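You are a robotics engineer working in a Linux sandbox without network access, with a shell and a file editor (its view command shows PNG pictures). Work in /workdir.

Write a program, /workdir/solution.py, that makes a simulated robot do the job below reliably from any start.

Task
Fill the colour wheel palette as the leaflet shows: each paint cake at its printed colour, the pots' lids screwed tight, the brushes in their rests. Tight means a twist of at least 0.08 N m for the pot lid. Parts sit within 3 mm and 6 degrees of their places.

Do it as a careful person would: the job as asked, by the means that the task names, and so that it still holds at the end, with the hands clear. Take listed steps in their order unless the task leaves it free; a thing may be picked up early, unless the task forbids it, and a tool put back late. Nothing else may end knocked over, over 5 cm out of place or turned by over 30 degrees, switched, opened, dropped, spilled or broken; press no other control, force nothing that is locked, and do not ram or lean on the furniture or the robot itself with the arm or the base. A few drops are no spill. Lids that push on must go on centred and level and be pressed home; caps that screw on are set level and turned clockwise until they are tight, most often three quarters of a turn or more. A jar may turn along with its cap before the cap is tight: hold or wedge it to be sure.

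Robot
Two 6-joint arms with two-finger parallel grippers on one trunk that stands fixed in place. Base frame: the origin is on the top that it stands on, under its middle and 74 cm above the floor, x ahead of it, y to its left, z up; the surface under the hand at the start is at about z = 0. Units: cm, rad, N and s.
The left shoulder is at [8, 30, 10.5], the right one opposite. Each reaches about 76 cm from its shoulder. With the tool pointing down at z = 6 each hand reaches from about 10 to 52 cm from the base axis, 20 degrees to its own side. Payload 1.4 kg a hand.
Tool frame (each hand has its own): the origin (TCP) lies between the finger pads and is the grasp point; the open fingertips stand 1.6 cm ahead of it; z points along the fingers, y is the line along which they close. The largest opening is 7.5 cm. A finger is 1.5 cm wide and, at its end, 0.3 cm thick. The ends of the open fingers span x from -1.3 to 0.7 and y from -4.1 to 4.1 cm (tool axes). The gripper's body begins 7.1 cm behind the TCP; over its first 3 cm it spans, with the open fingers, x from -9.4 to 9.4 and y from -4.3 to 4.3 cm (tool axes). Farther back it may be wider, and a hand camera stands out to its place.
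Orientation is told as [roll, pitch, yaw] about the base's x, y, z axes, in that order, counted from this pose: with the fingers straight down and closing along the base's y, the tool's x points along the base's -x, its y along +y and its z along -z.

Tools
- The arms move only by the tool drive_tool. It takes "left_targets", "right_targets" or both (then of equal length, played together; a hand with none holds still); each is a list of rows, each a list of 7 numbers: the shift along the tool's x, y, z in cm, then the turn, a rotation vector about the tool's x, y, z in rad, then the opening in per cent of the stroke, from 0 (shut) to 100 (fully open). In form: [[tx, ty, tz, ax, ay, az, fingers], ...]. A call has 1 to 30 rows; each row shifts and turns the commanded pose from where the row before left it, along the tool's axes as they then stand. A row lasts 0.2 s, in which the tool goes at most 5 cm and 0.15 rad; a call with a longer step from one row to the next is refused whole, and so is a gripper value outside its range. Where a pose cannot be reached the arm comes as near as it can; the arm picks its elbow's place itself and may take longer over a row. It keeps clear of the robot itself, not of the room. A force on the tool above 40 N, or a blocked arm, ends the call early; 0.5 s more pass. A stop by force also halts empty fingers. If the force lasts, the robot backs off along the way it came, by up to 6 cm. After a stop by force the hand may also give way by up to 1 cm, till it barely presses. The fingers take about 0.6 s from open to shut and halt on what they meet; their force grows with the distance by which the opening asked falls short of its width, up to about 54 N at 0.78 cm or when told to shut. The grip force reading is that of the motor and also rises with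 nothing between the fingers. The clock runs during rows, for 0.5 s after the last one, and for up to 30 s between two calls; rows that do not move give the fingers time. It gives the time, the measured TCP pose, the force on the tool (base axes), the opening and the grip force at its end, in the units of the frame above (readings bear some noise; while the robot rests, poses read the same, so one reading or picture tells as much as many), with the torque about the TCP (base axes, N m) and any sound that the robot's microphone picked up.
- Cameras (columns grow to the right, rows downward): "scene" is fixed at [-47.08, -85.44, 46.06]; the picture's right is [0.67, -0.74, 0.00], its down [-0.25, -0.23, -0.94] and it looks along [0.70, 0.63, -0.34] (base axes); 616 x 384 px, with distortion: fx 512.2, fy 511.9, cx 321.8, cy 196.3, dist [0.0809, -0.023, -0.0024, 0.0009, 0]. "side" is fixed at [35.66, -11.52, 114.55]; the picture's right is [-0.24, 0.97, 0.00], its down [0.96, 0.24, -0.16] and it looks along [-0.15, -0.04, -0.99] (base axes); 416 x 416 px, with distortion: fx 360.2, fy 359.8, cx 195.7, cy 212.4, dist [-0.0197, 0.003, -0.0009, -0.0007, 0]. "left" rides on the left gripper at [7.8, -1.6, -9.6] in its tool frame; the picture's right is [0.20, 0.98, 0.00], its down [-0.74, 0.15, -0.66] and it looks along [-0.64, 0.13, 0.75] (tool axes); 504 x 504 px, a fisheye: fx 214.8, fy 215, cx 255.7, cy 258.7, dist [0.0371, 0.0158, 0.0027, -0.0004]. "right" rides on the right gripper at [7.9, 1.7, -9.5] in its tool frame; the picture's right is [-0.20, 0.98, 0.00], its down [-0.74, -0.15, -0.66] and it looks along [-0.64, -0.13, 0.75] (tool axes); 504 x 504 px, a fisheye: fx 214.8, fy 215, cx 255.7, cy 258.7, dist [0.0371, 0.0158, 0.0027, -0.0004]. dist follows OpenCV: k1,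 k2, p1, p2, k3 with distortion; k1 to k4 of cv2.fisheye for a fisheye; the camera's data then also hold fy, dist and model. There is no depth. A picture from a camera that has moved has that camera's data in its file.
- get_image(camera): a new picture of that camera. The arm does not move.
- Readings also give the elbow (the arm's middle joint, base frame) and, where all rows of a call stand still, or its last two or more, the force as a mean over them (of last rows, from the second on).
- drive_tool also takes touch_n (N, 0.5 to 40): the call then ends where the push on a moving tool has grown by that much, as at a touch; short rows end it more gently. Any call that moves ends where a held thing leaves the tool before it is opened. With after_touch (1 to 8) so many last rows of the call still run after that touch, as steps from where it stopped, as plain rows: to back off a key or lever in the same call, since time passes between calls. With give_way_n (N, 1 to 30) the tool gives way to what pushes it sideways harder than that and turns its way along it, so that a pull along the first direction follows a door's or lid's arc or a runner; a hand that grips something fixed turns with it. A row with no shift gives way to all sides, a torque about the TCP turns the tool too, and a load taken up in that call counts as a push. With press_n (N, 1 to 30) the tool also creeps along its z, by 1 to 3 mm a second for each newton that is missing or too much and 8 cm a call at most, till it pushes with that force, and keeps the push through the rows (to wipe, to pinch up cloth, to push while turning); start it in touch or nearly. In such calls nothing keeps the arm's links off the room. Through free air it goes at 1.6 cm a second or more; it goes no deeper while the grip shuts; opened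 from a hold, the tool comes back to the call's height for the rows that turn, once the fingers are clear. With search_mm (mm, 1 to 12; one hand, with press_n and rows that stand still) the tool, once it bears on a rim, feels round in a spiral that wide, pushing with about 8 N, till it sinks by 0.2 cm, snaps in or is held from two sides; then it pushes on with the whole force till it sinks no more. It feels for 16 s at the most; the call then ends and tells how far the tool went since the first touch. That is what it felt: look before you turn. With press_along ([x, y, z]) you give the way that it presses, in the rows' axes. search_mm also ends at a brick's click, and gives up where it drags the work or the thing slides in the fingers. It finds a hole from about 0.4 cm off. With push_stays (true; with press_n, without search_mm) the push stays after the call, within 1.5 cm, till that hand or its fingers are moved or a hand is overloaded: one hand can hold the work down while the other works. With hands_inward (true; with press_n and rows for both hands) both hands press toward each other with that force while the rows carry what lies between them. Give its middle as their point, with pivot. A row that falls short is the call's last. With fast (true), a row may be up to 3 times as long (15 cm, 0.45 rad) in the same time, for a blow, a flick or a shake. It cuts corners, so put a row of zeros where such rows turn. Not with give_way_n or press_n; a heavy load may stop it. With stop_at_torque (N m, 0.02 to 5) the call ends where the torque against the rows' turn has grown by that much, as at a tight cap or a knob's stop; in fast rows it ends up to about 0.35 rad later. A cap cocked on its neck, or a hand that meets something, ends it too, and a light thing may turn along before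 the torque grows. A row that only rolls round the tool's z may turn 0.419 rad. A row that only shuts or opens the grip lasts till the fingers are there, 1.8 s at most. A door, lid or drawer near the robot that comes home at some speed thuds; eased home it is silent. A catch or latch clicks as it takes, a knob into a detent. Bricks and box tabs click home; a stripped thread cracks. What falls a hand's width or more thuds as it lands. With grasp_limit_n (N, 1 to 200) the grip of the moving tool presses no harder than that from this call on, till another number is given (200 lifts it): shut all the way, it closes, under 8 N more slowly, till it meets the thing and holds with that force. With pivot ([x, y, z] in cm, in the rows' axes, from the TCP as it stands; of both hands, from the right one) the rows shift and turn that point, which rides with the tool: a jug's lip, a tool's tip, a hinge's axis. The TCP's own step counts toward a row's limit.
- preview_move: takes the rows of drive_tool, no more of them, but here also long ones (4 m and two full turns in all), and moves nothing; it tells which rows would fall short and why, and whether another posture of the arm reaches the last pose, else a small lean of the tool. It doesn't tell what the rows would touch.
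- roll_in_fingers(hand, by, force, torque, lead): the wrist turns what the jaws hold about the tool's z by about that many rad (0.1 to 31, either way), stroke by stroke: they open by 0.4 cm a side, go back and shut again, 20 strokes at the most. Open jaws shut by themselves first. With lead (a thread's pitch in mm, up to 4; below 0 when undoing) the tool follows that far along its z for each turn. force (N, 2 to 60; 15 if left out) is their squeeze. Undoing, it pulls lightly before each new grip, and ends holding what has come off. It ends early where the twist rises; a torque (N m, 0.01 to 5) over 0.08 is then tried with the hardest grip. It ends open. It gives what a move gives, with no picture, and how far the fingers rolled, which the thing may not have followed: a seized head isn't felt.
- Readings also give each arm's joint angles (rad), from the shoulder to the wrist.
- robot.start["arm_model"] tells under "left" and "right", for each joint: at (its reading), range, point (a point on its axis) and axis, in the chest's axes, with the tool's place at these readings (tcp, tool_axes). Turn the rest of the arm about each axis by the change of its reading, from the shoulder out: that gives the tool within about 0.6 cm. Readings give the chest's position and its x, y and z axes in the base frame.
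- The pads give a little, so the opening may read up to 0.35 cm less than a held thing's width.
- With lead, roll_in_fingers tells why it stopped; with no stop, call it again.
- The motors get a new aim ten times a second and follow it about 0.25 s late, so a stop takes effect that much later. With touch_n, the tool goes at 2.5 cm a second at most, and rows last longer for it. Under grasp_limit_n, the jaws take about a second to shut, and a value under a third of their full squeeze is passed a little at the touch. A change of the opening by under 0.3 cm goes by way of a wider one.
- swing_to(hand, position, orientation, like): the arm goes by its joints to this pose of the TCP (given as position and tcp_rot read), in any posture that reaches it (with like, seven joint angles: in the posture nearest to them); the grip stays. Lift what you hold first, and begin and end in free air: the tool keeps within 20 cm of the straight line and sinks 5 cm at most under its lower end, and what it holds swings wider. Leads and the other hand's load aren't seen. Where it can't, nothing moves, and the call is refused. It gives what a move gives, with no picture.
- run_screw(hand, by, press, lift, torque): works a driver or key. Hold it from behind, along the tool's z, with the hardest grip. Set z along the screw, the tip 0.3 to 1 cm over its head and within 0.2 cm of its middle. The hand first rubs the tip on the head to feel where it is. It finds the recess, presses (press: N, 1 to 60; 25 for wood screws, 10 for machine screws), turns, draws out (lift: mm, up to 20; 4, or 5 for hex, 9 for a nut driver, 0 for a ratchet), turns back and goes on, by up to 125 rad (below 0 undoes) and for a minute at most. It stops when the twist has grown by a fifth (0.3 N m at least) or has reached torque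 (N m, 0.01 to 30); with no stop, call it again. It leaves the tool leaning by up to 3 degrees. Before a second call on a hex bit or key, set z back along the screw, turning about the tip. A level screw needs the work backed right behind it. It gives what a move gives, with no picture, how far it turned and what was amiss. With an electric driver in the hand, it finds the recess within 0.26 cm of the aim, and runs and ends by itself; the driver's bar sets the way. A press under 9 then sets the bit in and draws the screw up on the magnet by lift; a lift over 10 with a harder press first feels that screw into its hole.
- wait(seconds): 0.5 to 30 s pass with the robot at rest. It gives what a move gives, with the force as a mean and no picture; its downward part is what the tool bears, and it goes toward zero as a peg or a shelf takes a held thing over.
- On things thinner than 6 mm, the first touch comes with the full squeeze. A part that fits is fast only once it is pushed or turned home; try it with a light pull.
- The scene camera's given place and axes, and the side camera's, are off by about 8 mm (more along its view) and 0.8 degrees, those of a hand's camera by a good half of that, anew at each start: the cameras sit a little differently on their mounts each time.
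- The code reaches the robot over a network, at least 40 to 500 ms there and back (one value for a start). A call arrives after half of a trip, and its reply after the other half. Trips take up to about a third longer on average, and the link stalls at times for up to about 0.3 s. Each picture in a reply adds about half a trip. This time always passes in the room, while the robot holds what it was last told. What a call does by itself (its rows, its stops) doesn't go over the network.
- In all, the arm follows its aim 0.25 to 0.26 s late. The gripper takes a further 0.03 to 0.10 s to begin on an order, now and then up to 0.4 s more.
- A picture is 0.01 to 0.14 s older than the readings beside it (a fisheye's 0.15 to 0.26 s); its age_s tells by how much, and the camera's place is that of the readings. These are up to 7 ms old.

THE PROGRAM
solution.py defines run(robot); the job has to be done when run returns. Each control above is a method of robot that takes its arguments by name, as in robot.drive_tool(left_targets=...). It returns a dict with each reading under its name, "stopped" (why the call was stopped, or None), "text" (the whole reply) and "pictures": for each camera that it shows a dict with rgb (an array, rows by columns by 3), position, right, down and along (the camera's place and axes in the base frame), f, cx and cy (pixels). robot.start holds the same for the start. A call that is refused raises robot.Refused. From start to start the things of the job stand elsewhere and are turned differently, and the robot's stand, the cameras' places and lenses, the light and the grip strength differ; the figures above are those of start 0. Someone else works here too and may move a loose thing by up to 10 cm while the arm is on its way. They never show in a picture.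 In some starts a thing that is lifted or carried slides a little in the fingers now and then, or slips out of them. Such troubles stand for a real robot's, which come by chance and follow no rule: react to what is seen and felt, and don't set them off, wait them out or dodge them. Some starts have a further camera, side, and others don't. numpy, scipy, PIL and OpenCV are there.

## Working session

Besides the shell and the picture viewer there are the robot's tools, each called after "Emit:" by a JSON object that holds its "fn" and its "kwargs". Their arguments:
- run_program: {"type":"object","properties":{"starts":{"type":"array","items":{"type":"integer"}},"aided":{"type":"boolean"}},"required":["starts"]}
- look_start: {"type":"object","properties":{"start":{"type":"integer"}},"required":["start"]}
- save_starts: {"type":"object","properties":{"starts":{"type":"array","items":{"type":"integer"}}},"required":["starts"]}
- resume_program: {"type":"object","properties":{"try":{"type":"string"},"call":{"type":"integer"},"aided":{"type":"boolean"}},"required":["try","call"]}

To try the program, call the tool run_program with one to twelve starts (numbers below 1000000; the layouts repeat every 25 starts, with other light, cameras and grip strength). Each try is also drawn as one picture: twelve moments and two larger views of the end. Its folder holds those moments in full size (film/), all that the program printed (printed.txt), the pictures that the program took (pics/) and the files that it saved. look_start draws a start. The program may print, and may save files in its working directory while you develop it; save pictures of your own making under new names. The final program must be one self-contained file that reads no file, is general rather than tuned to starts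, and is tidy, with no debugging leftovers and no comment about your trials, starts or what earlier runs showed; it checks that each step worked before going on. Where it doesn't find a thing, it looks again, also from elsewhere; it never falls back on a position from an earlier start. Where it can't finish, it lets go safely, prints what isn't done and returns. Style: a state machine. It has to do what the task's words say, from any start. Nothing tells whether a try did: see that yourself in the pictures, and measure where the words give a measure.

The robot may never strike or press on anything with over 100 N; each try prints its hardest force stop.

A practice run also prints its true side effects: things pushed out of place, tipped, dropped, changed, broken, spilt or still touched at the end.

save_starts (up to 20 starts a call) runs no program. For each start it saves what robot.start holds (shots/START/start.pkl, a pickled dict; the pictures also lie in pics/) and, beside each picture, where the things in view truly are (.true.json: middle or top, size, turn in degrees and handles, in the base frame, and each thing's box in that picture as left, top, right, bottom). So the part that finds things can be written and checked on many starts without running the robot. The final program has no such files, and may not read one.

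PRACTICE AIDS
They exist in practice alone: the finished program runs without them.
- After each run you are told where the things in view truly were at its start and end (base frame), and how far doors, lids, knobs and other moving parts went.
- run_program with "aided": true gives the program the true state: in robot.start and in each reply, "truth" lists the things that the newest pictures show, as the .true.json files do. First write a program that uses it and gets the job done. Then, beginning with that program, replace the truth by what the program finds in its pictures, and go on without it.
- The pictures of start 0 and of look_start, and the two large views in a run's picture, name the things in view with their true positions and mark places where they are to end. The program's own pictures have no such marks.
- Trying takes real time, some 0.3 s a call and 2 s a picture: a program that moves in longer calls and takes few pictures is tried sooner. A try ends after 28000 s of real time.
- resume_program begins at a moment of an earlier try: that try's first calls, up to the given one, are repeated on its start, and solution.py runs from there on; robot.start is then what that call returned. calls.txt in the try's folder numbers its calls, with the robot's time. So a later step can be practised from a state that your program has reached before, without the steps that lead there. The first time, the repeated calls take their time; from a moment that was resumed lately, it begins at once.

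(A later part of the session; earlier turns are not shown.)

```bash
cd /workdir && cat src/m_job.py
```

```text
# ------------------------------------------------------------------ the job

GRIP_FORCE, LID_FORCE = 38.0, 28.0
TIGHT_TWIST, THREAD_TURN, THREAD_DEPTH = 0.25, 3 * math.pi, 0.45
FEELERS = (0.0, 0.15, -0.15, 0.3, -0.3)
MOST_SETBACKS, MOST_TROUBLES, MOST_STEPS, MOST_LOOKS = 14, 90, 1200, 24


class Job:
    """A state machine: each state does one step, checks it and gives the next state."""

    def __init__(self, robot):
        self.robot = robot
        self.arms = {side: Arm(robot, side) for side in SIDES}
        self.outlooks = {side: outlooks(side) for side in SIDES}
        self.scene = Scene()
        self.arm = self.arms["right"]
        self.views, self.sightings, self.moves, self.witnesses = [], [], [], []
        self.part = self.spot = self.move = self.posture = self.taken = None
        self.palette = self.points = self.unseen = self.stage = None
        self.looks = self.troubles = self.steps = self.misses = self.mishaps = self.inspections = 0
        self.palette_lost = False

    def run(self):
        state = self.find_palette
        while state is not None and self.troubles < MOST_TROUBLES + 10:
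            self.steps += 1
            try:
                state = state()
            except (Setback, self.robot.Refused) as trouble:
                print("%s: %s" % (self.part.name if self.part else "looking round", trouble))
                self.troubles += 1 if self.part else 6
                self.mishaps += 1
                if self.part:
                    self.part.setbacks += 1
                state = self.recover
        if self.arm.kind is not None:
            self.let_go()
        undone = [part.name for part in self.scene.parts if not part.seated]
        print("not done: " + ", ".join(undone) if undone else "the palette is filled")

    def worn_out(self):
        return self.troubles >= MOST_TROUBLES or self.steps >= MOST_STEPS

    # -- helpers

    def other(self, arm):
        return next(other for other in self.arms.values() if other is not arm)

    def obstacles(self, arm, without=None, more=()):
        """What the arm has to keep clear of; an arm that is not at work is taken as parked."""
        other = self.other(arm)
        joints = other.joints if arm is self.arm else self.parking(other)
        return Solids(self.scene.furniture() + KEEP_OUTS + self.scene.things(without)
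                      + other.body().solids(joints) + list(more))

    def parking(self, arm):
        outward = -SIDES[arm.side]
        postures = np.array([solve_joints(pose(about(2, swing) @ (17.0, 0, 14.0), about(2, swing) @ TOOL_DOWN))
                             for swing in outward * np.array([1.0, 0.7, 0.4, 0.1, -0.2, -0.5])])
        gaps = arm.body().clearance(postures, Solids(self.scene.furniture()[len(FIXTURES):]))
        return postures[np.argmax(np.minimum(gaps, 1.5))]

    def use(self, arm):
        """Put an arm to work, with the other one parked."""
        if arm is not self.arm:
            self.go(self.parking(self.arm))
            self.arm = arm

    def go(self, joints):
        self.posture = joints
        self.arm.travel(joints, self.obstacles(self.arm))

    def look_from(self, arm, joints):
        self.use(arm)
        if arm.kind is None:
            arm.open_to(FULL_OPENING)
        self.go(joints)
        return arm.look()

    def clear_outlooks(self, arm):
        joints = self.outlooks[arm.side]
        gaps = Body(arm.linkage, FULL_OPENING).clearance(joints, self.obstacles(arm, more=[LOW_THINGS]))
        return joints[(gaps > 1.8) & (arm.linkage.dislike(joints) < 0.5)]

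    def look_at(self, points, before=()):
        """Take a sharp picture of some points, from another side than the pictures before; the palette may show too."""
        choices = []
        for arm in self.arms.values() if self.arm.kind is None else [self.arm]:
            joints = self.clear_outlooks(arm)
            marks = carry(self.scene.palette, PALETTE.lines[::30, 0])
            sharp, marked = [np.interp(sharpness(arm.linkage, joints, some), (0.06, limit), (1.0, 0.0)).mean(1)
                             for some, limit in ((points, 0.18), (marks, 0.3))]
            rays = unit((arm.linkage.tool(joints) @ arm.linkage.mount)[:, :3, 3] - points.mean(0))
            apart = np.min([np.ones(len(rays))] + [norm(rays - unit(eye - points.mean(0))) for eye in before], 0)
            gains = sharp * apart * (0.3 + np.minimum(marked, 0.4)) / (6 + abs(joints - arm.joints).max(1))
            choices.append((gains.max() * (1.0 if arm is self.arm else 0.5), arm, joints[gains.argmax()]))
        return self.look_from(*max(choices, key=lambda choice: choice[0])[1:])

    def arm_solids(self):
        other = self.other(self.arm)
        return other.body().solids(other.joints) + self.arm.body().solids(self.arm.joints)[:len(Body.UPPER)]

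    def observe(self, view):
        """Note the loose parts in a picture, and which bits of the table it shows well."""
        self.scene.observe(view, self.arm_solids())
        hiding = Solids(self.scene.furniture() + self.arm_solids())
        shown = view.shows(self.points, 0.8) & ~hiding.hide(view.eye, self.points)
        self.unseen[shown] *= np.interp(grain(view.eye, self.points[shown]), (0.1, 0.15, 0.2), (0.02, 0.1, 1.0))

    def see_palette(self, view, load=()):
        """The palette's pose as this very picture shows it, or None."""
        def blockers(place):
            return Solids(self.scene.seated(palette=place) + FIXTURES + list(load))

        fit = follow_palette(view, self.scene.palette, blockers(self.scene.palette))
        if fit is None:
            return None
        if norm(between(self.scene.palette, fit.place)[:3]) > 0.5:
            fit = fit_shape(view, PALETTE, fit.place, PALETTE_SLACK, blockers(fit.place), 3.0)
        self.scene.palette = level(fit.place, 0.0)
        return fit.place

    def witness(self, view, load=()):
        """Keep a picture of the palette, seen in the palette's own frame."""
        place = self.see_palette(view, load)
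        if place is not None:
            self.witnesses.append(view.moved(inv(place)))

    # -- states: getting to know the table

    def find_palette(self):
        self.stage = self.find_palette
        for radius, pitch in ((24.0, 0.2), (19.0, 0.05), (25.0, 0.45)):
            for swing in (0.5, 0.15, 0.85, -0.3):
                tool = pose(about(2, swing) @ (radius, 0, 15.0), about(2, swing) @ about(1, -pitch) @ TOOL_DOWN)
                self.views.append(self.look_from(self.arm, solve_joints(tool)))
                fit = search_palette(self.views[-1])
                if fit is not None:
                    self.scene.palette = level(fit.place, 0.0)
                    return self.calibrate
        raise Setback("the palette is nowhere to be seen")

    def calibrate(self):
        """Learn one arm's errors from pictures of the palette in several postures."""
        self.stage = self.calibrate
        arm = self.arms["left" if self.arms["right"].calibrated else "right"]
        joints = self.clear_outlooks(arm)
        points = carry(self.scene.palette, PALETTE.lines[::12, 0])
        seen = (sharpness(arm.linkage, joints, points) < 0.2).mean(1)
        joints = joints[np.argsort(-seen)[:min(150, max(30, (seen > 0.6).sum()))]]
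        linkages, tried, good = {side: arm.linkage for side, arm in self.arms.items()}, [], []
        while len(good) < 5:
            if len(tried) > 14:
                raise Setback("the %s camera does not make out the palette" % arm.side)
            apart = norm((joints[:, None] - np.array(tried or [arm.joints])) * (1, 1, 1, 1, 1, 0.4)).min(1)
            tried.append(joints[np.argmax(apart * bool(tried) - 0.25 * abs(joints - arm.joints).max(1))])
            self.views.append(self.look_from(arm, tried[-1]))
            fit = follow_palette(self.views[-1], self.scene.palette)
            if fit is not None:
                good.append(self.views[-1])
                self.sightings.append(Sighting(self.views[-1], fit.place))
                _, self.scene.palette = calibrate(linkages, self.sightings, self.scene.palette, self.moves)
        for view in good:
            view.aim(arm.linkage)
        arm.linkage.lens = find_lens(good, arm.linkage.lens)
        arm.calibrated = True
        _, self.scene.palette = explain(linkages, self.sightings, self.scene.palette, self.moves)
        for view in self.views:
            view.aim(linkages[view.side])
        return self.find_leaflet if arm.side == "right" else self.take_stock

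    def find_leaflet(self):
        """Find the leaflet, which the arms must not touch."""
        self.stage = self.find_leaflet
        for farthest in (4.0, 14.0, 14.0, 14.0):
            self.scene.leaflet = search_leaflet(self.views, self.scene.palette, farthest)
            if self.scene.leaflet is not None:
                break
            joints = self.clear_outlooks(self.arm)
            points = carry(behind_palette(self.scene.palette) @ flat(0, 5.0), LEAFLET.lines[::6, 0]) * (1, 1, 0.3)
            seen = (sharpness(self.arm.linkage, joints, points) < 0.35).mean(1)
            fresh = np.min([norm(joints - view.joints) for view in self.views], 0) > 0.5
            self.views.append(self.look_from(self.arm, joints[np.argmax(seen * fresh)]))
        return self.calibrate

    def take_stock(self):
        self.stage = self.choose_part
        self.points = self.scene.table_points()
        self.unseen = np.exp(-(norm(self.points - self.scene.palette[:3, 3]) / 40.0) ** 2)
        self.unseen[carry(inv(self.scene.wall()), self.points)[:, 1] < -84] *= 0.02
        for view in self.views:
            self.observe(view)
        return self.choose_part

    def search(self):
        """Take one more look at the table, where least has been seen of it."""
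        self.looks += 1
        choices = []
        for arm in self.arms.values():
            joints = self.clear_outlooks(arm)
            seen = np.interp(sharpness(arm.linkage, joints, self.points), (0.1, 0.15, 0.18), (1.0, 0.7, 0.0))
            gains = seen @ self.unseen / (3 + abs(joints - arm.joints).max(1)) * (1.0 if arm is self.arm else 0.4)
            choices.append((gains.max(), arm, joints[gains.argmax()], seen[gains.argmax()]))
        _, arm, joints, seen = max(choices, key=lambda choice: choice[0])
        self.unseen *= 1 - 0.6 * seen
        self.observe(self.look_from(arm, joints))
        return self.choose_part

    def miss_near(self, point):
        """Something is not where it was: the table round there has to be looked over again."""
        self.unseen = np.maximum(self.unseen, 3 * np.exp(-(norm(self.points - point) / 13.0) ** 2))
        self.looks = min(self.looks, 12)

    # -- states: one part after another

    def choose_part(self):
        self.part = None
        if self.worn_out():
            return self.finish
        due = [part for part in self.scene.parts if not part.seated and part.setbacks < MOST_SETBACKS]
        found = self.scene.whereabouts()
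        if any(part not in found for part in due) and self.looks < MOST_LOOKS:
            return self.search
        due = [part for part in due if part in found and (part.under is None or part.under.seated)]
        if not due:
            return self.inspect if self.inspections < 3 and self.scene.seated() else self.finish
        self.part = due[0]
        twins = [found[part] for part in found if part.name == self.part.name]
        plans = [(plan_move(self.scene, [Hand(arm, spot.kind, self.obstacles(arm, spot)) for arm in self.arms.values()],
                            self.part, spot, self.arm), spot) for spot in [s for s in twins if s.fallen] or twins]
        self.move, self.spot = min(plans, key=lambda plan: plan[0].cost)
        if self.move.cost == np.inf:
            self.part.setbacks += 4
            raise Setback("no hand can take it to its place")
        return self.reach

    def reach(self):
        """Hover over the part and see exactly where it lies."""
        arm, move, spot = self.move.arm, self.move, self.spot
        self.use(arm)
        arm.open_to(move.width + PICK_ROOM)
        self.go(arm.linkage.joints(shifted(move.source @ move.grip, hover_for_pick(spot.kind) * UP)))
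        view = arm.look()
        self.observe(view)
        turned = spot.place @ spot.kind.turns
        place = turned[norm((turned - move.source)[:, :3, :3]).sum(1).argmin()]
        if spot.fallen:
            fit = fit_fallen(view, spot.kind, spread_round(place, x=(1.2, 0.2), y=(1.2, 0.2), z=(0.6, 0.3)),
                             Solids(self.scene.things(spot)))
        else:
            fit = refit(view, spot.kind, place, Solids(self.scene.things(spot)[len(BRUSH_STAND.solids) * (spot.kind is BRUSH):]))
        if spot not in self.scene.spots or fit.share < 0.5:
            self.scene.spots = [other for other in self.scene.spots if other is not spot]
            self.miss_near(spot.middle)
            raise Setback("it is no longer where it was seen")
        found = self.scene.whereabouts()
        if all(found[part] is not spot for part in found if part.name == self.part.name):
            return self.choose_part
        spot.place = fit.place if spot.fallen else level(fit.place, spot.place[2, 3])
        if norm(between(move.source, fit.place) * (1, 1, 0, 2, 2, 5)) > 1.5:
            return self.choose_part
        move.source = fit.place
        return self.grasp

    def grasp(self):
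        arm, move, kind = self.arm, self.move, self.spot.kind
        tool = move.source @ move.grip
        above = arm.linkage.joints(shifted(tool, (hover_for_pick(kind) - 0.6) * UP))
        if arm.linkage.room(above) < 0:
            raise Setback("it is out of reach")
        arm.creep([above] + arm.line(above, (0.6 - hover_for_pick(kind)) * UP))
        arm.settle(tool @ Arm.TIPS, Arm.TIPS, 0.15)
        arm.shut(GRIP_FORCE)
        arm.kind, arm.width, arm.hold = kind, move.width, inv(move.grip)
        arm.hold[[0, 2], 3] = (inv(arm.tool) @ move.source)[[0, 2], 3]
        if not arm.holds():
            arm.kind = None
            arm.spread(move.width + PICK_ROOM)
            raise Setback("the fingers did not get hold of it")
        self.taken, self.misses, self.mishaps = arm.hold, 0, 0
        self.scene.spots.remove(self.spot)
        self.scene.cleared.append(self.spot.middle)
        arm.rise(hover_for_pick(kind) - 0.6)
        return self.carry

    def carry(self):
        arm, move = self.arm, self.move
        if arm.holds():
            tool = self.scene.palette @ self.part.seat @ move.turn @ inv(arm.hold) if move.final else move.goal @ move.grip
            self.go(arm.linkage.joints(shifted(tool, hover_for_put(arm.kind) * UP)))
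        if not arm.holds():
            raise Setback("it slipped out of the fingers")
        return self.align if move.final else self.set_down

    def rethink(self):
        """Choose anew how to put the part, as it now sits in the fingers; or put it aside for a better grip."""
        arm, move, part = self.arm, self.move, self.part
        hand = Hand(arm, arm.kind, self.obstacles(arm)).holding(move)
        costs = hand.seat_costs(self.scene.palette, part)[0]
        move.final = costs.min() < np.inf and self.mishaps < 3 and self.misses < len(FEELERS) and not self.worn_out()
        if move.final:
            move.grip, move.turn = inv(arm.hold), arm.kind.turns[costs.argmin()]
            return self.carry
        places = free_places(self.scene, self.spot, [arm.tool[:3, 3], arm.linkage.base[:3, 3]], 16)
        if arm.kind is BRUSH and not self.spot.fallen and self.mishaps < 5:
            places = [self.spot.place]
        for hand in (hand, Hand(arm, arm.kind, hand.solids)) * (self.mishaps < 7):
            costs = np.array([hand.put_costs(place) + 0.1 * k for k, place in enumerate(places)])
            if np.isfinite(costs).any():
                k, grip, way = np.unravel_index(costs.argmin(), costs.shape)
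                move.goal, move.grip = places[k] @ arm.kind.turns[way], hand.grips[grip]
                return self.carry
        place = arm.tool @ arm.hold
        move.goal = shifted(place, -self.scene.fall(carry(place, arm.kind.hull)) * UP)
        return self.set_down

    def see_load(self, view):
        """See how the part sits in the fingers; tells whether it is made out there."""
        fit, swung = fit_held(view, self.arm.kind, self.taken, self.move.way)
        if fit.share > 0.45:
            self.arm.hold = inv(view.tool) @ fit.place
            if swung or norm(between(self.taken, self.arm.hold)[:3]) > 0.6:
                self.taken = self.arm.hold
        return fit.share > 0.45

    def align(self):
        """Bring the part just over its place, by pictures that show both.

        After a miss it feels for the place along the line of sight, which a picture tells worst.
        """
        arm, kind = self.arm, self.arm.kind
        for attempt in range(8):
            view = arm.look()
            if not self.see_load(view):
                self.mishaps += 1
                raise Setback("it is not to be made out between the fingers")
            place = view.tool @ arm.hold
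            self.palette = self.see_palette(view, kind.shape.solids_at(place))
            if self.palette is None:
                self.palette_lost = True
                raise Setback("the palette is not to be made out")
            if (abs(between(inv(self.move.grip), arm.hold)) > (0.9, 0.9, 0.55, 0.2, 0.2, 0.2)).any():
                return self.rethink
            aside = unit((view.eye - place[:3, 3]) * (1, 1, 0)) * FEELERS[self.misses]
            over = shifted(self.palette @ self.part.seat @ self.move.turn, (kind.rim + 0.3) * UP + aside)
            joints = arm.linkage.joints(over @ inv(arm.hold))
            if arm.linkage.room(joints) < 0.02:
                raise Setback("its place is out of reach")
            over = shifted(over, -self.sinking(joints, 0.33)[1] * (1, 1, 0))
            off = between(over, place)
            if norm(off[:2]) > 2.0:
                return self.rethink
            miss = norm(off[:2]) + 0.6 * abs(off[5]) * kind.twist
            if miss < 0.085 + 0.01 * attempt and abs(off[2]) < 0.24 and norm(off[3:5]) < 0.05 + 0.004 * attempt:
                return self.insert
            if abs(off[2]) > 0.4 or norm(off[3:]) > 0.06:
                arm.creep([joints])
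            arm.settle(over, arm.hold, 0.06, kind.twist)
        raise Setback("it does not come to rest over its place")

    def sinking(self, joints, depth):
        """Joints for lowering the held part by the shoulder alone, and the shift that the part makes."""
        linkage, shoulder = self.arm.linkage, np.eye(6)[1]
        rate = ((linkage.tool(joints + 0.01 * shoulder) - linkage.tool(joints)) @ self.arm.hold)[:3, 3] / 0.01
        return joints - shoulder * depth / rate[2], -rate * depth / rate[2]

    def insert(self):
        """Let the part down into its place, and feel whether it went in."""
        arm, kind = self.arm, self.arm.kind
        seat = self.palette @ self.part.seat

        def height():
            return (inv(seat) @ arm.tool @ arm.hold)[2, 3]

        for depth in (0.6, 0.9):
            arm.creep([self.sinking(arm.joints, height() - kind.rim + depth)[0]], 0.4, False)
            if height() < kind.rim - 0.4:
                break
        else:
            self.misses += 1
            if self.misses == len(FEELERS):
                raise Setback("it does not go into its place")
            arm.rise(1.0)
            return self.align
        if kind is LID:
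            return self.screw
        if height() > 0.3:
            arm.creep(arm.line(arm.joints, (seat - arm.tool @ arm.hold)[:3, 3] - 0.05 * UP), 0.4, False)
        return self.release

    def let_go(self):
        arm = self.arm
        kind, arm.kind = arm.kind, None
        arm.spread(arm.opening + PUT_ROOM + 0.15)
        arm.rise(hover_for_pick(kind))

    def release(self):
        self.let_go()
        self.part.seated, self.witnesses = True, []
        return self.check

    def set_down(self):
        """Put the part on a free place of the table."""
        arm, kind, goal = self.arm, self.arm.kind, self.move.goal
        self.see_load(arm.look())
        above = arm.linkage.joints(shifted(goal @ inv(arm.hold), 0.8 * UP))
        if arm.linkage.room(above) < 0 or self.mishaps > 4:
            above = arm.joints
        lowest = carry(np.array([arm.linkage.tool(above) @ arm.hold, goal]), kind.hull)[..., 2].min(1)
        if self.mishaps < 9:
            arm.creep([above] + arm.line(above, (lowest[1] - lowest[0] - 0.15) * UP), 0.6, False)
        self.spot.place = pose([*(arm.tool @ arm.hold)[:2, 3], goal[2, 3]], goal[:3, :3])
        self.spot.fallen = abs(goal[2, 3] - kind.usual) > 0.3 or kind is not BRUSH and tilt_of(goal) > 0.2
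        self.scene.spots.append(self.spot)
        self.let_go()
        return self.choose_part

    def examine(self, part):
        """Fit a part in its place to the pictures of the palette; in doubt, also as it would lie askew."""
        seat = part.seat[:3, 3] + part.kind.height * UP
        views = [view for view in self.witnesses if view.shows(seat) and grain(view.eye, seat) < 0.16]
        blockers = Solids(self.scene.seated(part, np.eye(4)) + PALETTE.solids * (part.kind is not BRUSH))
        if not views:
            return Fit(part.seat), None, 0
        fit = fit_seated(views, part.kind, part.seat, blockers)
        if fit.merit > 0.53 or len(views) < 2:
            return fit, None, len(views)
        askew = fit_askew(views, part.kind, part.seat, blockers)
        off = between(part.seat, askew.place)
        apart = norm(off[3:5]) > 0.1 or norm(off[:3]) > 0.45
        return fit, askew if apart and askew.merit > max(fit.merit + 0.1, 0.4) else None, len(views)

    def unseat(self, part, askew):
        """Note that a part does not sit in its place; one that has caught on the rim is to be taken up again."""
        part.seated = False
        if askew is None:
            self.miss_near(carry(self.scene.palette, part.seat[:3, 3]))
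        else:
            self.scene.spots.append(Spot(part.kind, self.scene.palette @ askew.place,
                                         np.array(part.kind.colours[part.name]), 0.05, True))

    def check(self):
        """See that the part sits in its place; in doubt, look from other sides too."""
        part, eyes = self.part, []
        for _ in range(4):
            seat = self.scene.palette @ part.seat
            view = self.look_at(carry(seat, part.kind.hull[::5]), eyes) if eyes else self.arm.look()
            eyes.append(view.eye)
            self.witness(view, part.kind.shape.solids_at(seat))
            fit, askew, count = self.examine(part)
            if fit.merit > 0.53 or count >= 2 and (askew is not None or fit.share > 0.55):
                break
        if askew is not None or count >= 2 and fit.share < 0.4:
            self.unseat(part, askew)
            raise Setback("it does not sit in its place")
        for lid in self.scene.parts:
            if lid.under is part:
                lid.seat[:2, 3] = (part.seat + fit.place)[:2, 3] / 2
        for arm in self.arms.values():
            arm.linkage.shunned = []
        return self.choose_part

    def screw(self):
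        """Turn the lid clockwise till it takes a firm twist at the end of its thread."""
        self.arm.shut(LID_FORCE)
        turned = self.turn_lid(-1, 2.2 * THREAD_TURN)
        if self.arm.twist < TIGHT_TWIST:
            raise Setback("it does not take the thread")
        if turned < 0.5 * THREAD_TURN:
            self.turn_lid(1, turned + 1.0)
            raise Setback("it jams on the thread")
        return self.release

    def turn_lid(self, way, most, step=0.1):
        """Turn the lid, stroke by stroke, till it is tight or has gone so far; gives how far it went."""
        arm, turned = self.arm, 0.0
        lid = flat(*(self.palette @ self.part.seat)[:3, 3], yaw_of(arm.tool @ arm.hold))

        def postures(steps):
            height = max(THREAD_DEPTH * (1 - turned / THREAD_TURN), 0.0) - 0.2
            return arm.linkage.joints(lid @ pose(height * UP, about(2, way * step * steps)) @ inv(arm.hold))

        def roll_to(goal, pace):
            for _ in range(4):
                here = way * wrapped(yaw_of(arm.tool @ arm.hold) - yaw_of(lid)) / step
                try:
                    return arm.drive(arm.rows_through(list(postures(np.linspace(here, goal, math.ceil(abs(goal - here) / 2) + 2)[1:])), pace))
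                except Setback:
                    continue

        around = postures(np.arange(-25, 26))
        gaps = Body(arm.linkage, LID.width + 2.0).clearance(np.nan_to_num(around), self.obstacles(arm))
        free = (arm.linkage.room(around) > 0.08) & (gaps > min(0.3, gaps[25] - 0.1))
        first, last = -np.r_[free[24::-1], False].argmin(), np.r_[free[26:], False].argmin()
        if last - first < 4:
            raise Setback("the hand has no room to turn it")
        at = 0
        while turned < most:
            if at == last:
                arm.spread(LID.width + 2.0)
                roll_to(first, 2.5)
                arm.shut(LID_FORCE)
                if not arm.holds():
                    raise Setback("it has come off the pot")
                at = first
            stride = min(6, last - at)
            at, turned = at + stride, turned + stride * step
            before = arm.twist
            roll_to(at, 1.2)
            if way < 0 and (arm.twist >= 1.6 * TIGHT_TWIST or min(before, arm.twist) >= TIGHT_TWIST):
                break
        return turned

    def recover(self):
        """Back off from a trouble, and see what is left in the fingers."""
        arm = self.arm
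        if self.posture is not None and np.isfinite(self.posture).all():
            arm.linkage.shunned.append(self.posture)
        self.posture = None
        arm.rise(1.0 if arm.holds() else 2.0)
        if arm.kind is not None and not arm.holds():
            self.miss_near(arm.tool[:3, 3])
            arm.kind = None
        if self.palette_lost:
            return self.regain_palette
        if arm.holds():
            return self.rethink
        return self.finish if self.worn_out() else self.stage

    def regain_palette(self):
        """Look for the palette from farther off."""
        self.palette_lost, eyes = False, []
        for _ in range(4):
            view = self.look_at(carry(self.scene.palette @ flat(*WHEEL), outline(9.0, 9.0, 9.0, 4.0)[0]), eyes)
            eyes.append(view.eye)
            if self.see_palette(view) is not None:
                break
        return self.stage if self.arm.kind is None else self.rethink

    def inspect(self):
        """Look over the whole palette once more, each part from two sides."""
        self.inspections, self.witnesses = self.inspections + 1, []
        arm, parts = self.arm, [part for part in self.scene.parts if part.seated]
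        tops = carry(self.scene.palette, [part.seat[:3, 3] + part.kind.height * UP for part in parts])
        wanted, joints = np.ones(len(parts)), self.clear_outlooks(arm)
        seen = np.interp(sharpness(arm.linkage, joints, tops), (0.08, 0.15), (1.0, 0.0))
        for _ in range(4):
            best = np.argmax(seen @ wanted - 0.3 * abs(joints - arm.joints).max(1))
            wanted *= 1 - 0.6 * seen[best]
            self.witness(self.look_from(arm, joints[best]))
            seen[norm((joints - joints[best]) * JOINT_WEIGHTS) < 16] = 0.0
        for part in parts:
            if part.kind is not LID and not any(lid.seated and lid.under is part for lid in parts):
                fit, askew, count = self.examine(part)
                if askew is not None or count >= 2 and fit.share < min(0.35, fit.count / 20):
                    print("%s: it is no longer in its place" % part.name)
                    self.unseat(part, askew)
        return self.finish if all(part.seated for part in parts) else self.choose_part

    def finish(self):
        self.part, self.stage = None, self.finish
        self.go(self.parking(self.arm))
        return None


def run(robot):
    Job(robot).run()
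```

```bash
cd /workdir && cat src/a_head.py src/b_shapes.py src/c_models.py
```

```text
"""Fill the colour wheel palette as its leaflet shows."""
import copy
import itertools
import math
import re

import cv2
import numpy as np
from scipy.optimize import least_squares, linear_sum_assignment
from scipy.sparse.csgraph import dijkstra
from scipy.spatial.transform import Rotation

# ------------------------------------------------------------------ geometry (cm, rad)

UP = np.array([0.0, 0.0, 1.0])
TOOL_DOWN = np.diag([-1.0, 1.0, -1.0])


def turn(vector):
    return Rotation.from_rotvec(vector).as_matrix()


def turn_of(matrix):
    return Rotation.from_matrix(matrix).as_rotvec()


def about(axis, angle):
    """Rotation matrices about a coordinate axis, for any array of angles."""
    angle = np.asarray(angle, float)
    i, j = (axis + 1) % 3, (axis + 2) % 3
    m = np.zeros(angle.shape + (3, 3))
    m[..., axis, axis] = 1.0
    m[..., i, i] = m[..., j, j] = np.cos(angle)
    m[..., j, i] = np.sin(angle)
    m[..., i, j] = -m[..., j, i]
    return m


def pose(position=(0.0, 0.0, 0.0), rotation=None):
    position = np.asarray(position, float)
    rotation = np.eye(3) if rotation is None else rotation
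    m = np.zeros(np.broadcast_shapes(position.shape[:-1], rotation.shape[:-2]) + (4, 4))
    m[..., :3, :3], m[..., :3, 3], m[..., 3, 3] = rotation, position, 1.0
    return m


def flat(x, y, z=0.0, yaw=0.0):
    return pose((x, y, z), about(2, yaw))


def inv(m):
    return np.linalg.inv(m)


def carry(m, points):
    """Points of a pose's frame, in the frame that the pose is given in."""
    moved = np.asarray(points, float) @ np.swapaxes(m[..., :3, :3], -1, -2)
    return moved + (m[:3, 3] if m.ndim == 2 else m[..., None, :3, 3])


def shifted(m, shift):
    m = m.copy()
    m[..., :3, 3] += shift
    return m


def nudged(m, step):
    """A pose moved by a shift and a turn along its own axes."""
    return m @ pose(step[:3], turn(step[3:]))


def between(a, b):
    """The step that takes pose a to pose b."""
    m = inv(a) @ b
    return np.r_[m[:3, 3], turn_of(m[:3, :3])]


def yaw_of(m):
    return math.atan2(m[1, 0] - m[0, 1], m[0, 0] + m[1, 1])


def level(m, height):
    """A pose set upright at a height, with its x pointing the same way as seen from above."""
    return flat(*m[:2, 3], height, math.atan2(m[1, 0], m[0, 0]))


def tilt_of(m):
    return math.acos(np.clip(m[2, 2], -1.0, 1.0))


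def wrapped(angle, period=2 * math.pi):
    return (angle + period / 2) % period - period / 2


def norm(v):
    return np.linalg.norm(v, axis=-1)


def unit(v):
    return v / (norm(v)[..., None] + 1e-12)


class Solids:
    """Prisms on rounded rectangles: (pose, half length, half width, corner radius, low, high)."""

    def __init__(self, items=()):
        self.items = list(items)
        sizes = np.array([item[1:] for item in self.items], float).reshape(-1, 5)
        frames = np.array([item[0] @ flat(0, 0, (item[4] + item[5]) / 2) for item in self.items])
        self.frames = frames.reshape(-1, 4, 4)
        self.half = np.c_[sizes[:, :2], (sizes[:, 4] - sizes[:, 3]) / 2]
        self.corner = sizes[:, 2]

    def gap_to(self, k, points):
        """Signed distance of points from the k-th solid."""
        local = np.abs((points - self.frames[k, :3, 3]) @ self.frames[k, :3, :3]) - self.half[k]
        x, y, z = local[..., 0] + self.corner[k], local[..., 1] + self.corner[k], local[..., 2]
        side = (np.hypot(np.maximum(x, 0), np.maximum(y, 0))
                + np.minimum(np.maximum(x, y), 0) - self.corner[k])
        return np.hypot(np.maximum(side, 0), np.maximum(z, 0)) + np.minimum(np.maximum(side, z), 0)

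    def gap(self, points, limit=8.0):
        """Distance of points from the nearest solid, told up to the limit."""
        listed = points.reshape(-1, 3)
        x, y, z = listed.T.copy()
        gaps = np.full(len(listed), limit)
        for k, frame in enumerate(self.frames):
            middle, reach = frame[:3, 3], np.abs(frame[:3, :3]) @ self.half[k] + limit
            near = np.flatnonzero((abs(x - middle[0]) < reach[0]) & (abs(y - middle[1]) < reach[1])
                                  & (abs(z - middle[2]) < reach[2]))
            if len(near):
                gaps[near] = np.minimum(gaps[near], self.gap_to(k, listed[near]))
        return gaps.reshape(points.shape[:-1])

    def hide(self, eye, points, margin=0.12):
        """Which points lie behind a solid, seen from the eye."""
        hidden = np.zeros(len(points), bool)
        far = norm(points - eye)
        rays = unit(points - eye)
        for k, frame in enumerate(self.frames):
            reach = norm(self.half[k]) + margin
            nearest = rays @ (frame[:3, 3] - eye)
            miss = norm(eye + rays * nearest[:, None] - frame[:3, 3])
            first, last = np.maximum(nearest - reach, 0), np.minimum(nearest + reach, far - 0.25)
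            some = np.flatnonzero((miss < reach) & (first < last) & ~hidden)
            if len(some):
                steps = np.linspace(first[some], last[some], min(int(reach * 5) + 3, 60)).T
                hidden[some] = self.gap_to(k, eye + rays[some, None] * steps[..., None]).min(1) < margin
        return hidden


def outline(a, b, corner, spacing=0.35):
    """Points round a rounded rectangle, with their outward normals."""
    points, normals = [], []
    arc = max(1, round(corner * math.pi / 2 / spacing))
    for quarter in range(4):
        ahead, aside = (a, b) if quarter % 2 == 0 else (b, a)
        spin = about(2, quarter * math.pi / 2)
        count = round(2 * (aside - corner) / spacing)
        for t in (np.arange(count) + 0.5) / max(count, 1):
            points.append(spin @ (ahead, (2 * t - 1) * (aside - corner), 0))
            normals.append(spin[:, 0])
        for angle in (np.arange(arc) + 0.5) / arc * math.pi / 2:
            normal = np.array([math.cos(angle), math.sin(angle), 0])
            points.append(spin @ ((ahead - corner, aside - corner, 0) + corner * normal))
            normals.append(spin @ normal)
    return np.array(points), np.array(normals)


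# How an edge looks: 1 or -1 if it is lighter or darker inside, and whether the thing's colour is inside and outside.
CONTOUR, CREASE, PALE, PAINT = (0, 1, 0), (0, 1, 1), (1, 0, 0), (-1, 1, 0)


class Shape:
    """The edges that a thing shows, and the room that it takes.

    An edge is a row of five vectors: a point; the direction; the side on which the thing lies, as long
    as the thing is wide there; its look; and the normal of a face that has to be turned to the eye, if any.
    """

    def __init__(self, look=CONTOUR):
        self.look = look
        self.lines = np.zeros((0, 5, 3))
        self.walls, self.solids = [], []

    def add(self, points, along, inward, facing=(0, 0, 0), look=None):
        rows = np.broadcast_arrays(points, along, inward, self.look if look is None else look, facing)
        self.lines = np.concatenate([self.lines, np.stack(rows, -2).reshape(-1, 5, 3)])
        return self

    def top(self, a, b, corner, z, at=(0, 0), inward=1.0, spacing=0.25):
        points, normals = outline(a, b, corner, spacing)
        return self.add(points + (*at, z), np.cross(UP, normals), -inward * normals)

    def foot(self, a, b, corner, z, look=CONTOUR):
        points, normals = outline(a, b, corner, 0.25)
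        return self.add(points + (0, 0, z), np.cross(UP, normals), UP / 3 if look is PALE else UP, normals, look)

    def underside(self, a, b, corner):
        points, normals = outline(a, b, corner, 0.25)
        return self.add(points, np.cross(UP, normals), -normals, -UP)

    def rim(self, a, b, corner, wall, z, at=(0, 0)):
        self.top(a, b, corner, z, at, -wall, 0.5)
        return self.top(a + wall, b + wall, corner + wall, z, at, wall, 0.5)

    def wall(self, a, b, corner, low, high):
        self.walls.append((*outline(a, b, corner, 0.05), np.arange(low + 0.2, high - 0.1, 0.25)))
        return self

    def solid(self, a, b, corner, low, high, frame=None):
        self.solids.append((np.eye(4) if frame is None else frame, a, b, corner, low, high))
        return self

    def solids_at(self, place):
        return [(place @ item[0],) + item[1:] for item in self.solids]

    def edges(self, eye):
        """The edges that show from the eye, which is given in the thing's frame."""
        facing = self.lines[:, 4]
        rows = self.lines[((unit(eye - self.lines[:, 0]) * facing).sum(1) > 0.1) | ~facing.any(1), :4]
        if self.look is PALE:
            return rows
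        near_side = (rows[:, 2, 2] == 0) & ((unit(eye - rows[:, 0]) * rows[:, 2]).sum(1) < -0.15)
        rows[near_side, 3] = CREASE
        rows = [rows]
        for points, normals, heights in self.walls:
            seen = ((eye - points) * normals).sum(1) > 0
            for k in np.flatnonzero(seen != np.roll(seen, 1)):
                inward = unit(np.cross(UP, eye - points[k]))
                inward *= -np.sign(inward @ points[k])
                rows.append([(points[k] + z * UP, UP, inward, CONTOUR) for z in heights])
        rows = np.concatenate(rows)
        if len(self.solids) > 1 or eye[2] < self.solids[0][5]:
            rows = rows[~Solids(self.solids).hide(eye, rows[:, 0], -0.1)]
        return rows


class Spindle(Shape):
    """A thin round thing along x, given by (x, radius) pairs, with marks across it."""

    def __init__(self, profile, marks):
        super().__init__()
        self.profile, self.marks = np.array(profile), marks

    def radius(self, x):
        return np.interp(x, *self.profile.T)

    def edges(self, eye):
        axis, rows = np.array([1.0, 0, 0]), []
        toward = unit(eye * (0, 1, 1))
        across = np.cross(axis, toward)
        for x in np.arange(self.profile[0, 0] + 0.3, self.profile[-1, 0] - 0.3, 0.35):
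            slope = (self.radius(x + 0.1) - self.radius(x - 0.1)) / 0.2
            rows += [(x * axis + s * self.radius(x) * across, axis + s * slope * across, -s * across, CONTOUR)
                     for s in (1, -1)]
        for x, side in self.marks:
            for angle in np.linspace(-0.7, 0.7, 7):
                c, s = math.cos(angle), math.sin(angle)
                rows.append((x * axis + self.radius(x) * (c * toward + s * across),
                             c * across - s * toward, side * axis, CONTOUR))
        return np.array(rows)


# ------------------------------------------------------------------ the hand and the kit

FINGER_FRONT, FINGER_END = 0.65, 1.6
FINGER_THICK = ((-5.5, -3.6, -2.4, -1.4, 1.3, 1.6), (2.5, 1.68, 1.16, 0.72, 0.26, 0.22))
FINGER_BACK = ((-5.0, -2.4, -0.8, 0.6, 1.3, 1.6), (-9.0, -4.15, -2.5, -1.44, -0.7, -0.55))
FULL_OPENING = 7.5


def finger_shape(opening):
    """The outline of the open fingers; they are darker than what lies behind them."""
    shape = Shape(PALE)
    for side in (1, -1):
        outer = [(FINGER_FRONT, opening / 2 + np.interp(z, *FINGER_THICK), z) for z in (1.3, -1.4, -2.4, -3.6)]
        inner = [(x, opening / 2 + y, z) for x, y, z in
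                 ((-0.62, 0.0, 1.3), (-1.44, 0.02, 0.6), (-2.5, 0.04, -0.8), (-4.15, 0.19, -2.4))]
        for line, outward in ((outer, side), (inner, -side)):
            line = np.array(line) * (1, side, 1)
            for a, b in zip(line, line[1:]):
                count = round(norm(b - a) / 0.25)
                shape.add(a + np.outer((np.arange(count) + 0.5) / count, b - a), unit(b - a), (0, outward, 0))
        shape.add([(0.5, side * (opening / 2 + 0.15), FINGER_END)] * 2, (0, 1, 0), (0.5, 0, 0.7))
    return shape


BOARD_HALF, BOARD_TOP = (16.5, 14.2), 1.2
WHEEL = np.array([-5.0, 2.2])
WHEEL_COLOURS = ("red", "orange", "yellow", "green", "teal", "blue", "purple", "pink")
WELLS = {name: WHEEL + 7.2 * np.array([math.cos(k * math.pi / 4), math.sin(k * math.pi / 4)])
         for k, name in enumerate(WHEEL_COLOURS)}
WELLS.update(black=WHEEL + (8.8, 8.8), white=WHEEL + (-8.8, 8.8),
             grey=WHEEL + (-8.8, -8.8), brown=WHEEL + (8.8, -8.8))
POT_SOCKETS = ((11.8, 10.0), (11.8, 2.2))
SPONGE_SOCKET = (11.8, -5.2)
BRUSH_RESTS = ((-3.5, -10.05), (-3.5, -12.55))


def palette_shape():
    shape = Shape(PALE)
    points, normals = outline(BOARD_HALF[0] - 0.08, BOARD_HALF[1] - 0.08, 0.3, 0.8)
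    shape.add(points + (0, 0, BOARD_TOP - 0.08), np.cross(UP, normals), -3 * normals, -normals)
    shape.add(points + (0, 0, 0.08), np.cross(UP, normals), UP, normals)
    shape.top(4.68, 4.68, 4.68, BOARD_TOP, WHEEL, -0.5, 0.6)
    for name, well in WELLS.items():
        shape.rim(1.94, 1.94, 1.94, 0.23, BOARD_TOP + 0.7, well)
        if name in ("black", "brown"):
            shape.top(0.8, 0.8, 0.8, BOARD_TOP, well, -0.5, 0.35)
    shape.rim(2.82, 2.82, 2.82, 0.27, BOARD_TOP + 0.7, WHEEL)
    for socket in POT_SOCKETS:
        shape.rim(2.34, 2.34, 0.05, 0.23, BOARD_TOP + 1.4, socket)
    shape.rim(2.74, 1.85, 0.05, 0.23, BOARD_TOP + 0.8, SPONGE_SOCKET)
    shape.solid(*BOARD_HALF, 0.0, 0.0, BOARD_TOP)
    for well in WELLS.values():
        shape.solid(2.17, 2.17, 2.17, BOARD_TOP, BOARD_TOP + 0.7, flat(*well))
    shape.solid(3.1, 3.1, 3.1, BOARD_TOP, BOARD_TOP + 0.7, flat(*WHEEL))
    for socket in POT_SOCKETS:
        shape.solid(2.6, 2.6, 0.0, BOARD_TOP, BOARD_TOP + 1.4, flat(*socket))
    shape.solid(3.0, 2.1, 0.0, BOARD_TOP, BOARD_TOP + 0.8, flat(*SPONGE_SOCKET))
    for (x, y), end in itertools.product(BRUSH_RESTS, (-4.0, 4.0)):
        shape.solid(0.3, 0.95, 0.0, BOARD_TOP, BOARD_TOP + 1.2, flat(x + end, y))
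    return shape


def leaflet_shape():
    """The leaning sheet: its foot runs along x, and it leans back toward y."""
    shape = Shape(PALE)
    sheet = pose((0, 0, 0.35), about(0, math.radians(60))) @ flat(0, 14.9)
    points, normals = outline(21.15, 14.9, 0.05, 0.6)
    normals = normals @ sheet[:3, :3].T
    shape.add(carry(sheet, points), np.cross(sheet[:3, 2], normals), -normals)
    return shape.solid(21.3, 15.2, 0.0, -1.0, 0.3, sheet).solid(21.3, 9.0, 0.0, 0.0, 0.5, flat(0, 9.0))


def block(a, b, corner, height):
    eased = a - 0.03, b - 0.03, corner - 0.03
    shape = Shape().top(*eased, height - 0.03).foot(*eased, 0.03).underside(*eased)
    return shape.wall(a, b, corner, 0.0, height).solid(a, b, corner, 0.0, height)


def cake_shape():
    """A round cake of paint in a low pale pan."""
    shape = Shape().top(1.66, 1.66, 1.66, 1.78).foot(1.72, 1.72, 1.72, 0.52, PAINT).foot(1.78, 1.78, 1.78, 0.03, PALE)
    return shape.underside(1.78, 1.78, 1.78).wall(1.72, 1.72, 1.72, 0.55, 1.8).solid(1.75, 1.75, 1.75, 0.0, 1.8)


def dish_shape():
    shape = Shape().top(2.63, 2.63, 2.63, 1.98).top(2.42, 2.42, 2.42, 1.98, inward=-0.35).foot(2.66, 2.66, 2.66, 0.03)
    return shape.underside(2.66, 2.66, 2.66).wall(2.69, 2.69, 2.69, 0.0, 2.0).solid(2.7, 2.7, 2.7, 0.0, 2.0)


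def pot_shape():
    shape = block(2.2, 2.2, 0.5, 3.6).top(1.73, 1.73, 1.73, 4.97)
    shape.top(1.38, 1.38, 1.38, 4.97, inward=-0.35)
    return shape.wall(1.75, 1.75, 1.75, 3.6, 5.0).solid(1.75, 1.75, 1.75, 3.6, 5.0)


def brush_shape():
    """A brush about its middle, with the bristles toward x."""
    profile = ((-9.0, 0.2), (-7.0, 0.42), (-5.0, 0.5), (5.2, 0.5), (7.4, 0.36), (8.0, 0.4), (9.0, 0.02))
    shape = Spindle(profile, ((5.2, -1), (7.4, 1), (-9.0, 1)))
    return shape.solid(0.5, 0.5, 0.5, -9.0, 9.0, pose(rotation=about(1, math.pi / 2)))


PALETTE, LEAFLET = palette_shape(), leaflet_shape()
BRUSH_STAND = Shape().solid(5.0, 3.2, 0.0, 0.0, 0.4)
BRUSH_STAND.solid(0.3, 2.6, 0.0, 0.0, 1.7, flat(4.0, 0)).solid(0.3, 2.6, 0.0, 0.0, 1.7, flat(-4.0, 0))
STAND_HEIGHT, STAND_SPACING = 1.5, 3.15


class Kind:
    """A kind of part: its shape and colours, the turns that leave it as it is, and how it is held.

    tips is the height of the fingertips on it; rim is how deep it sinks into its place.
    """

    def __init__(self, shape, colours, turns, width, tips, rim, ways=(0.0,), axis=2):
        self.shape, self.colours, self.width, self.tips, self.rim, self.ways = shape, colours, width, tips, rim, ways
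        self.turns = pose(rotation=about(axis, turns))
        self.round = axis == 2 and len(turns) > 4
        self.twist = 0.2 if self.round else 2.5
        frame, a, b, corner, low, high = shape.solids[0]
        ring = outline(a, b, corner, 0.9)[0]
        levels = np.linspace(low, high, max(2, round((high - low) / 1.5)))
        self.hull = carry(frame, np.concatenate([ring + z * UP for z in levels]))
        self.middle = self.hull.mean(0)
        self.height = max([0.0] + list(shape.lines[:, 0, 2]))
        self.floor, self.usual = (0.0, 0.0) if axis == 2 else (width / 2, STAND_HEIGHT)

    def grip(self, pitch, way):
        """The tool's pose in the part's frame, with the fingers' lowest corner at its set height."""
        corner = FINGER_FRONT * abs(math.sin(pitch))
        fingers = pose((min(0.45 * math.tan(pitch), 0.6), 0, self.tips + corner), about(1, -pitch) @ TOOL_DOWN)
        return flat(0, 0, 0, way) @ fingers @ flat(0, 0, -FINGER_END)


# Colours are told against the table's, as logs: brightness, red over green, blue over green.
PAINTS = dict(pink=(0.02, 0.73, 0.72), red=(-0.45, 1.0, 0.22), orange=(-0.21, 0.51, -0.52), yellow=(0.0, 0.01, -1.08),
              green=(-0.47, -0.89, -0.44), teal=(-0.27, -1.1, 0.29), blue=(-0.35, -0.48, 0.95),
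              purple=(-0.29, 0.26, 0.99), grey=(-0.04, -0.15, 0.27), brown=(-0.57, 0.21, 0.01),
              black=(-0.83, -0.14, 0.28), white=(0.56, -0.16, 0.26))
ALL_ROUND = np.radians(np.arange(0, 360, 10))
CAKE = Kind(cake_shape(), PAINTS, ALL_ROUND, 3.4, 0.85, 0.7)
DISH = Kind(dish_shape(), dict(dish=(0.25, -0.13, 0.2)), ALL_ROUND, 5.4, 0.9, 0.7)
SPONGE = Kind(block(2.55, 1.7, 0.2, 2.15), dict(sponge=(0.06, 0.01, -0.42)), (0.0, math.pi), 3.4, 1.0, 0.8,
              (0.0, math.pi / 2))
BRUSH = Kind(brush_shape(), dict(brush=(-0.4, -0.52, 0.1)), np.radians(np.arange(-45, 46, 5)), 1.0, -0.5, 0.7,
             (0.0, math.pi), axis=0)
POT = Kind(pot_shape(), dict(pot=(0.13, -0.31, 0.34)), np.radians((0, 90, 180, 270)), 4.4, 1.9, 1.4)
LID = Kind(block(2.07, 2.07, 2.07, 1.5), dict(lid=(-0.59, -0.56, 0.71)), ALL_ROUND, 4.15, 0.35, 1.0)


class Part:
    """A part of the kit, with its place in the palette's frame."""

    def __init__(self, name, kind, at, height=BOARD_TOP, under=None):
        self.name, self.kind, self.seat, self.under = name, kind, flat(*at, height), under
        self.seated, self.setbacks = False, 0


def kit():
    """The parts, in the order of the leaflet's steps."""
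    pots = [Part("pot", POT, at) for at in POT_SOCKETS]
    return ([Part(name, CAKE, WELLS[name]) for name in PAINTS]
            + [Part("dish", DISH, WHEEL), Part("sponge", SPONGE, SPONGE_SOCKET)]
            + [Part("brush", BRUSH, at, 2.27) for at in BRUSH_RESTS] + pots
            + [Part("lid", LID, at, BOARD_TOP + POT.height - LID.rim, pot) for at, pot in zip(POT_SOCKETS, pots)])
```

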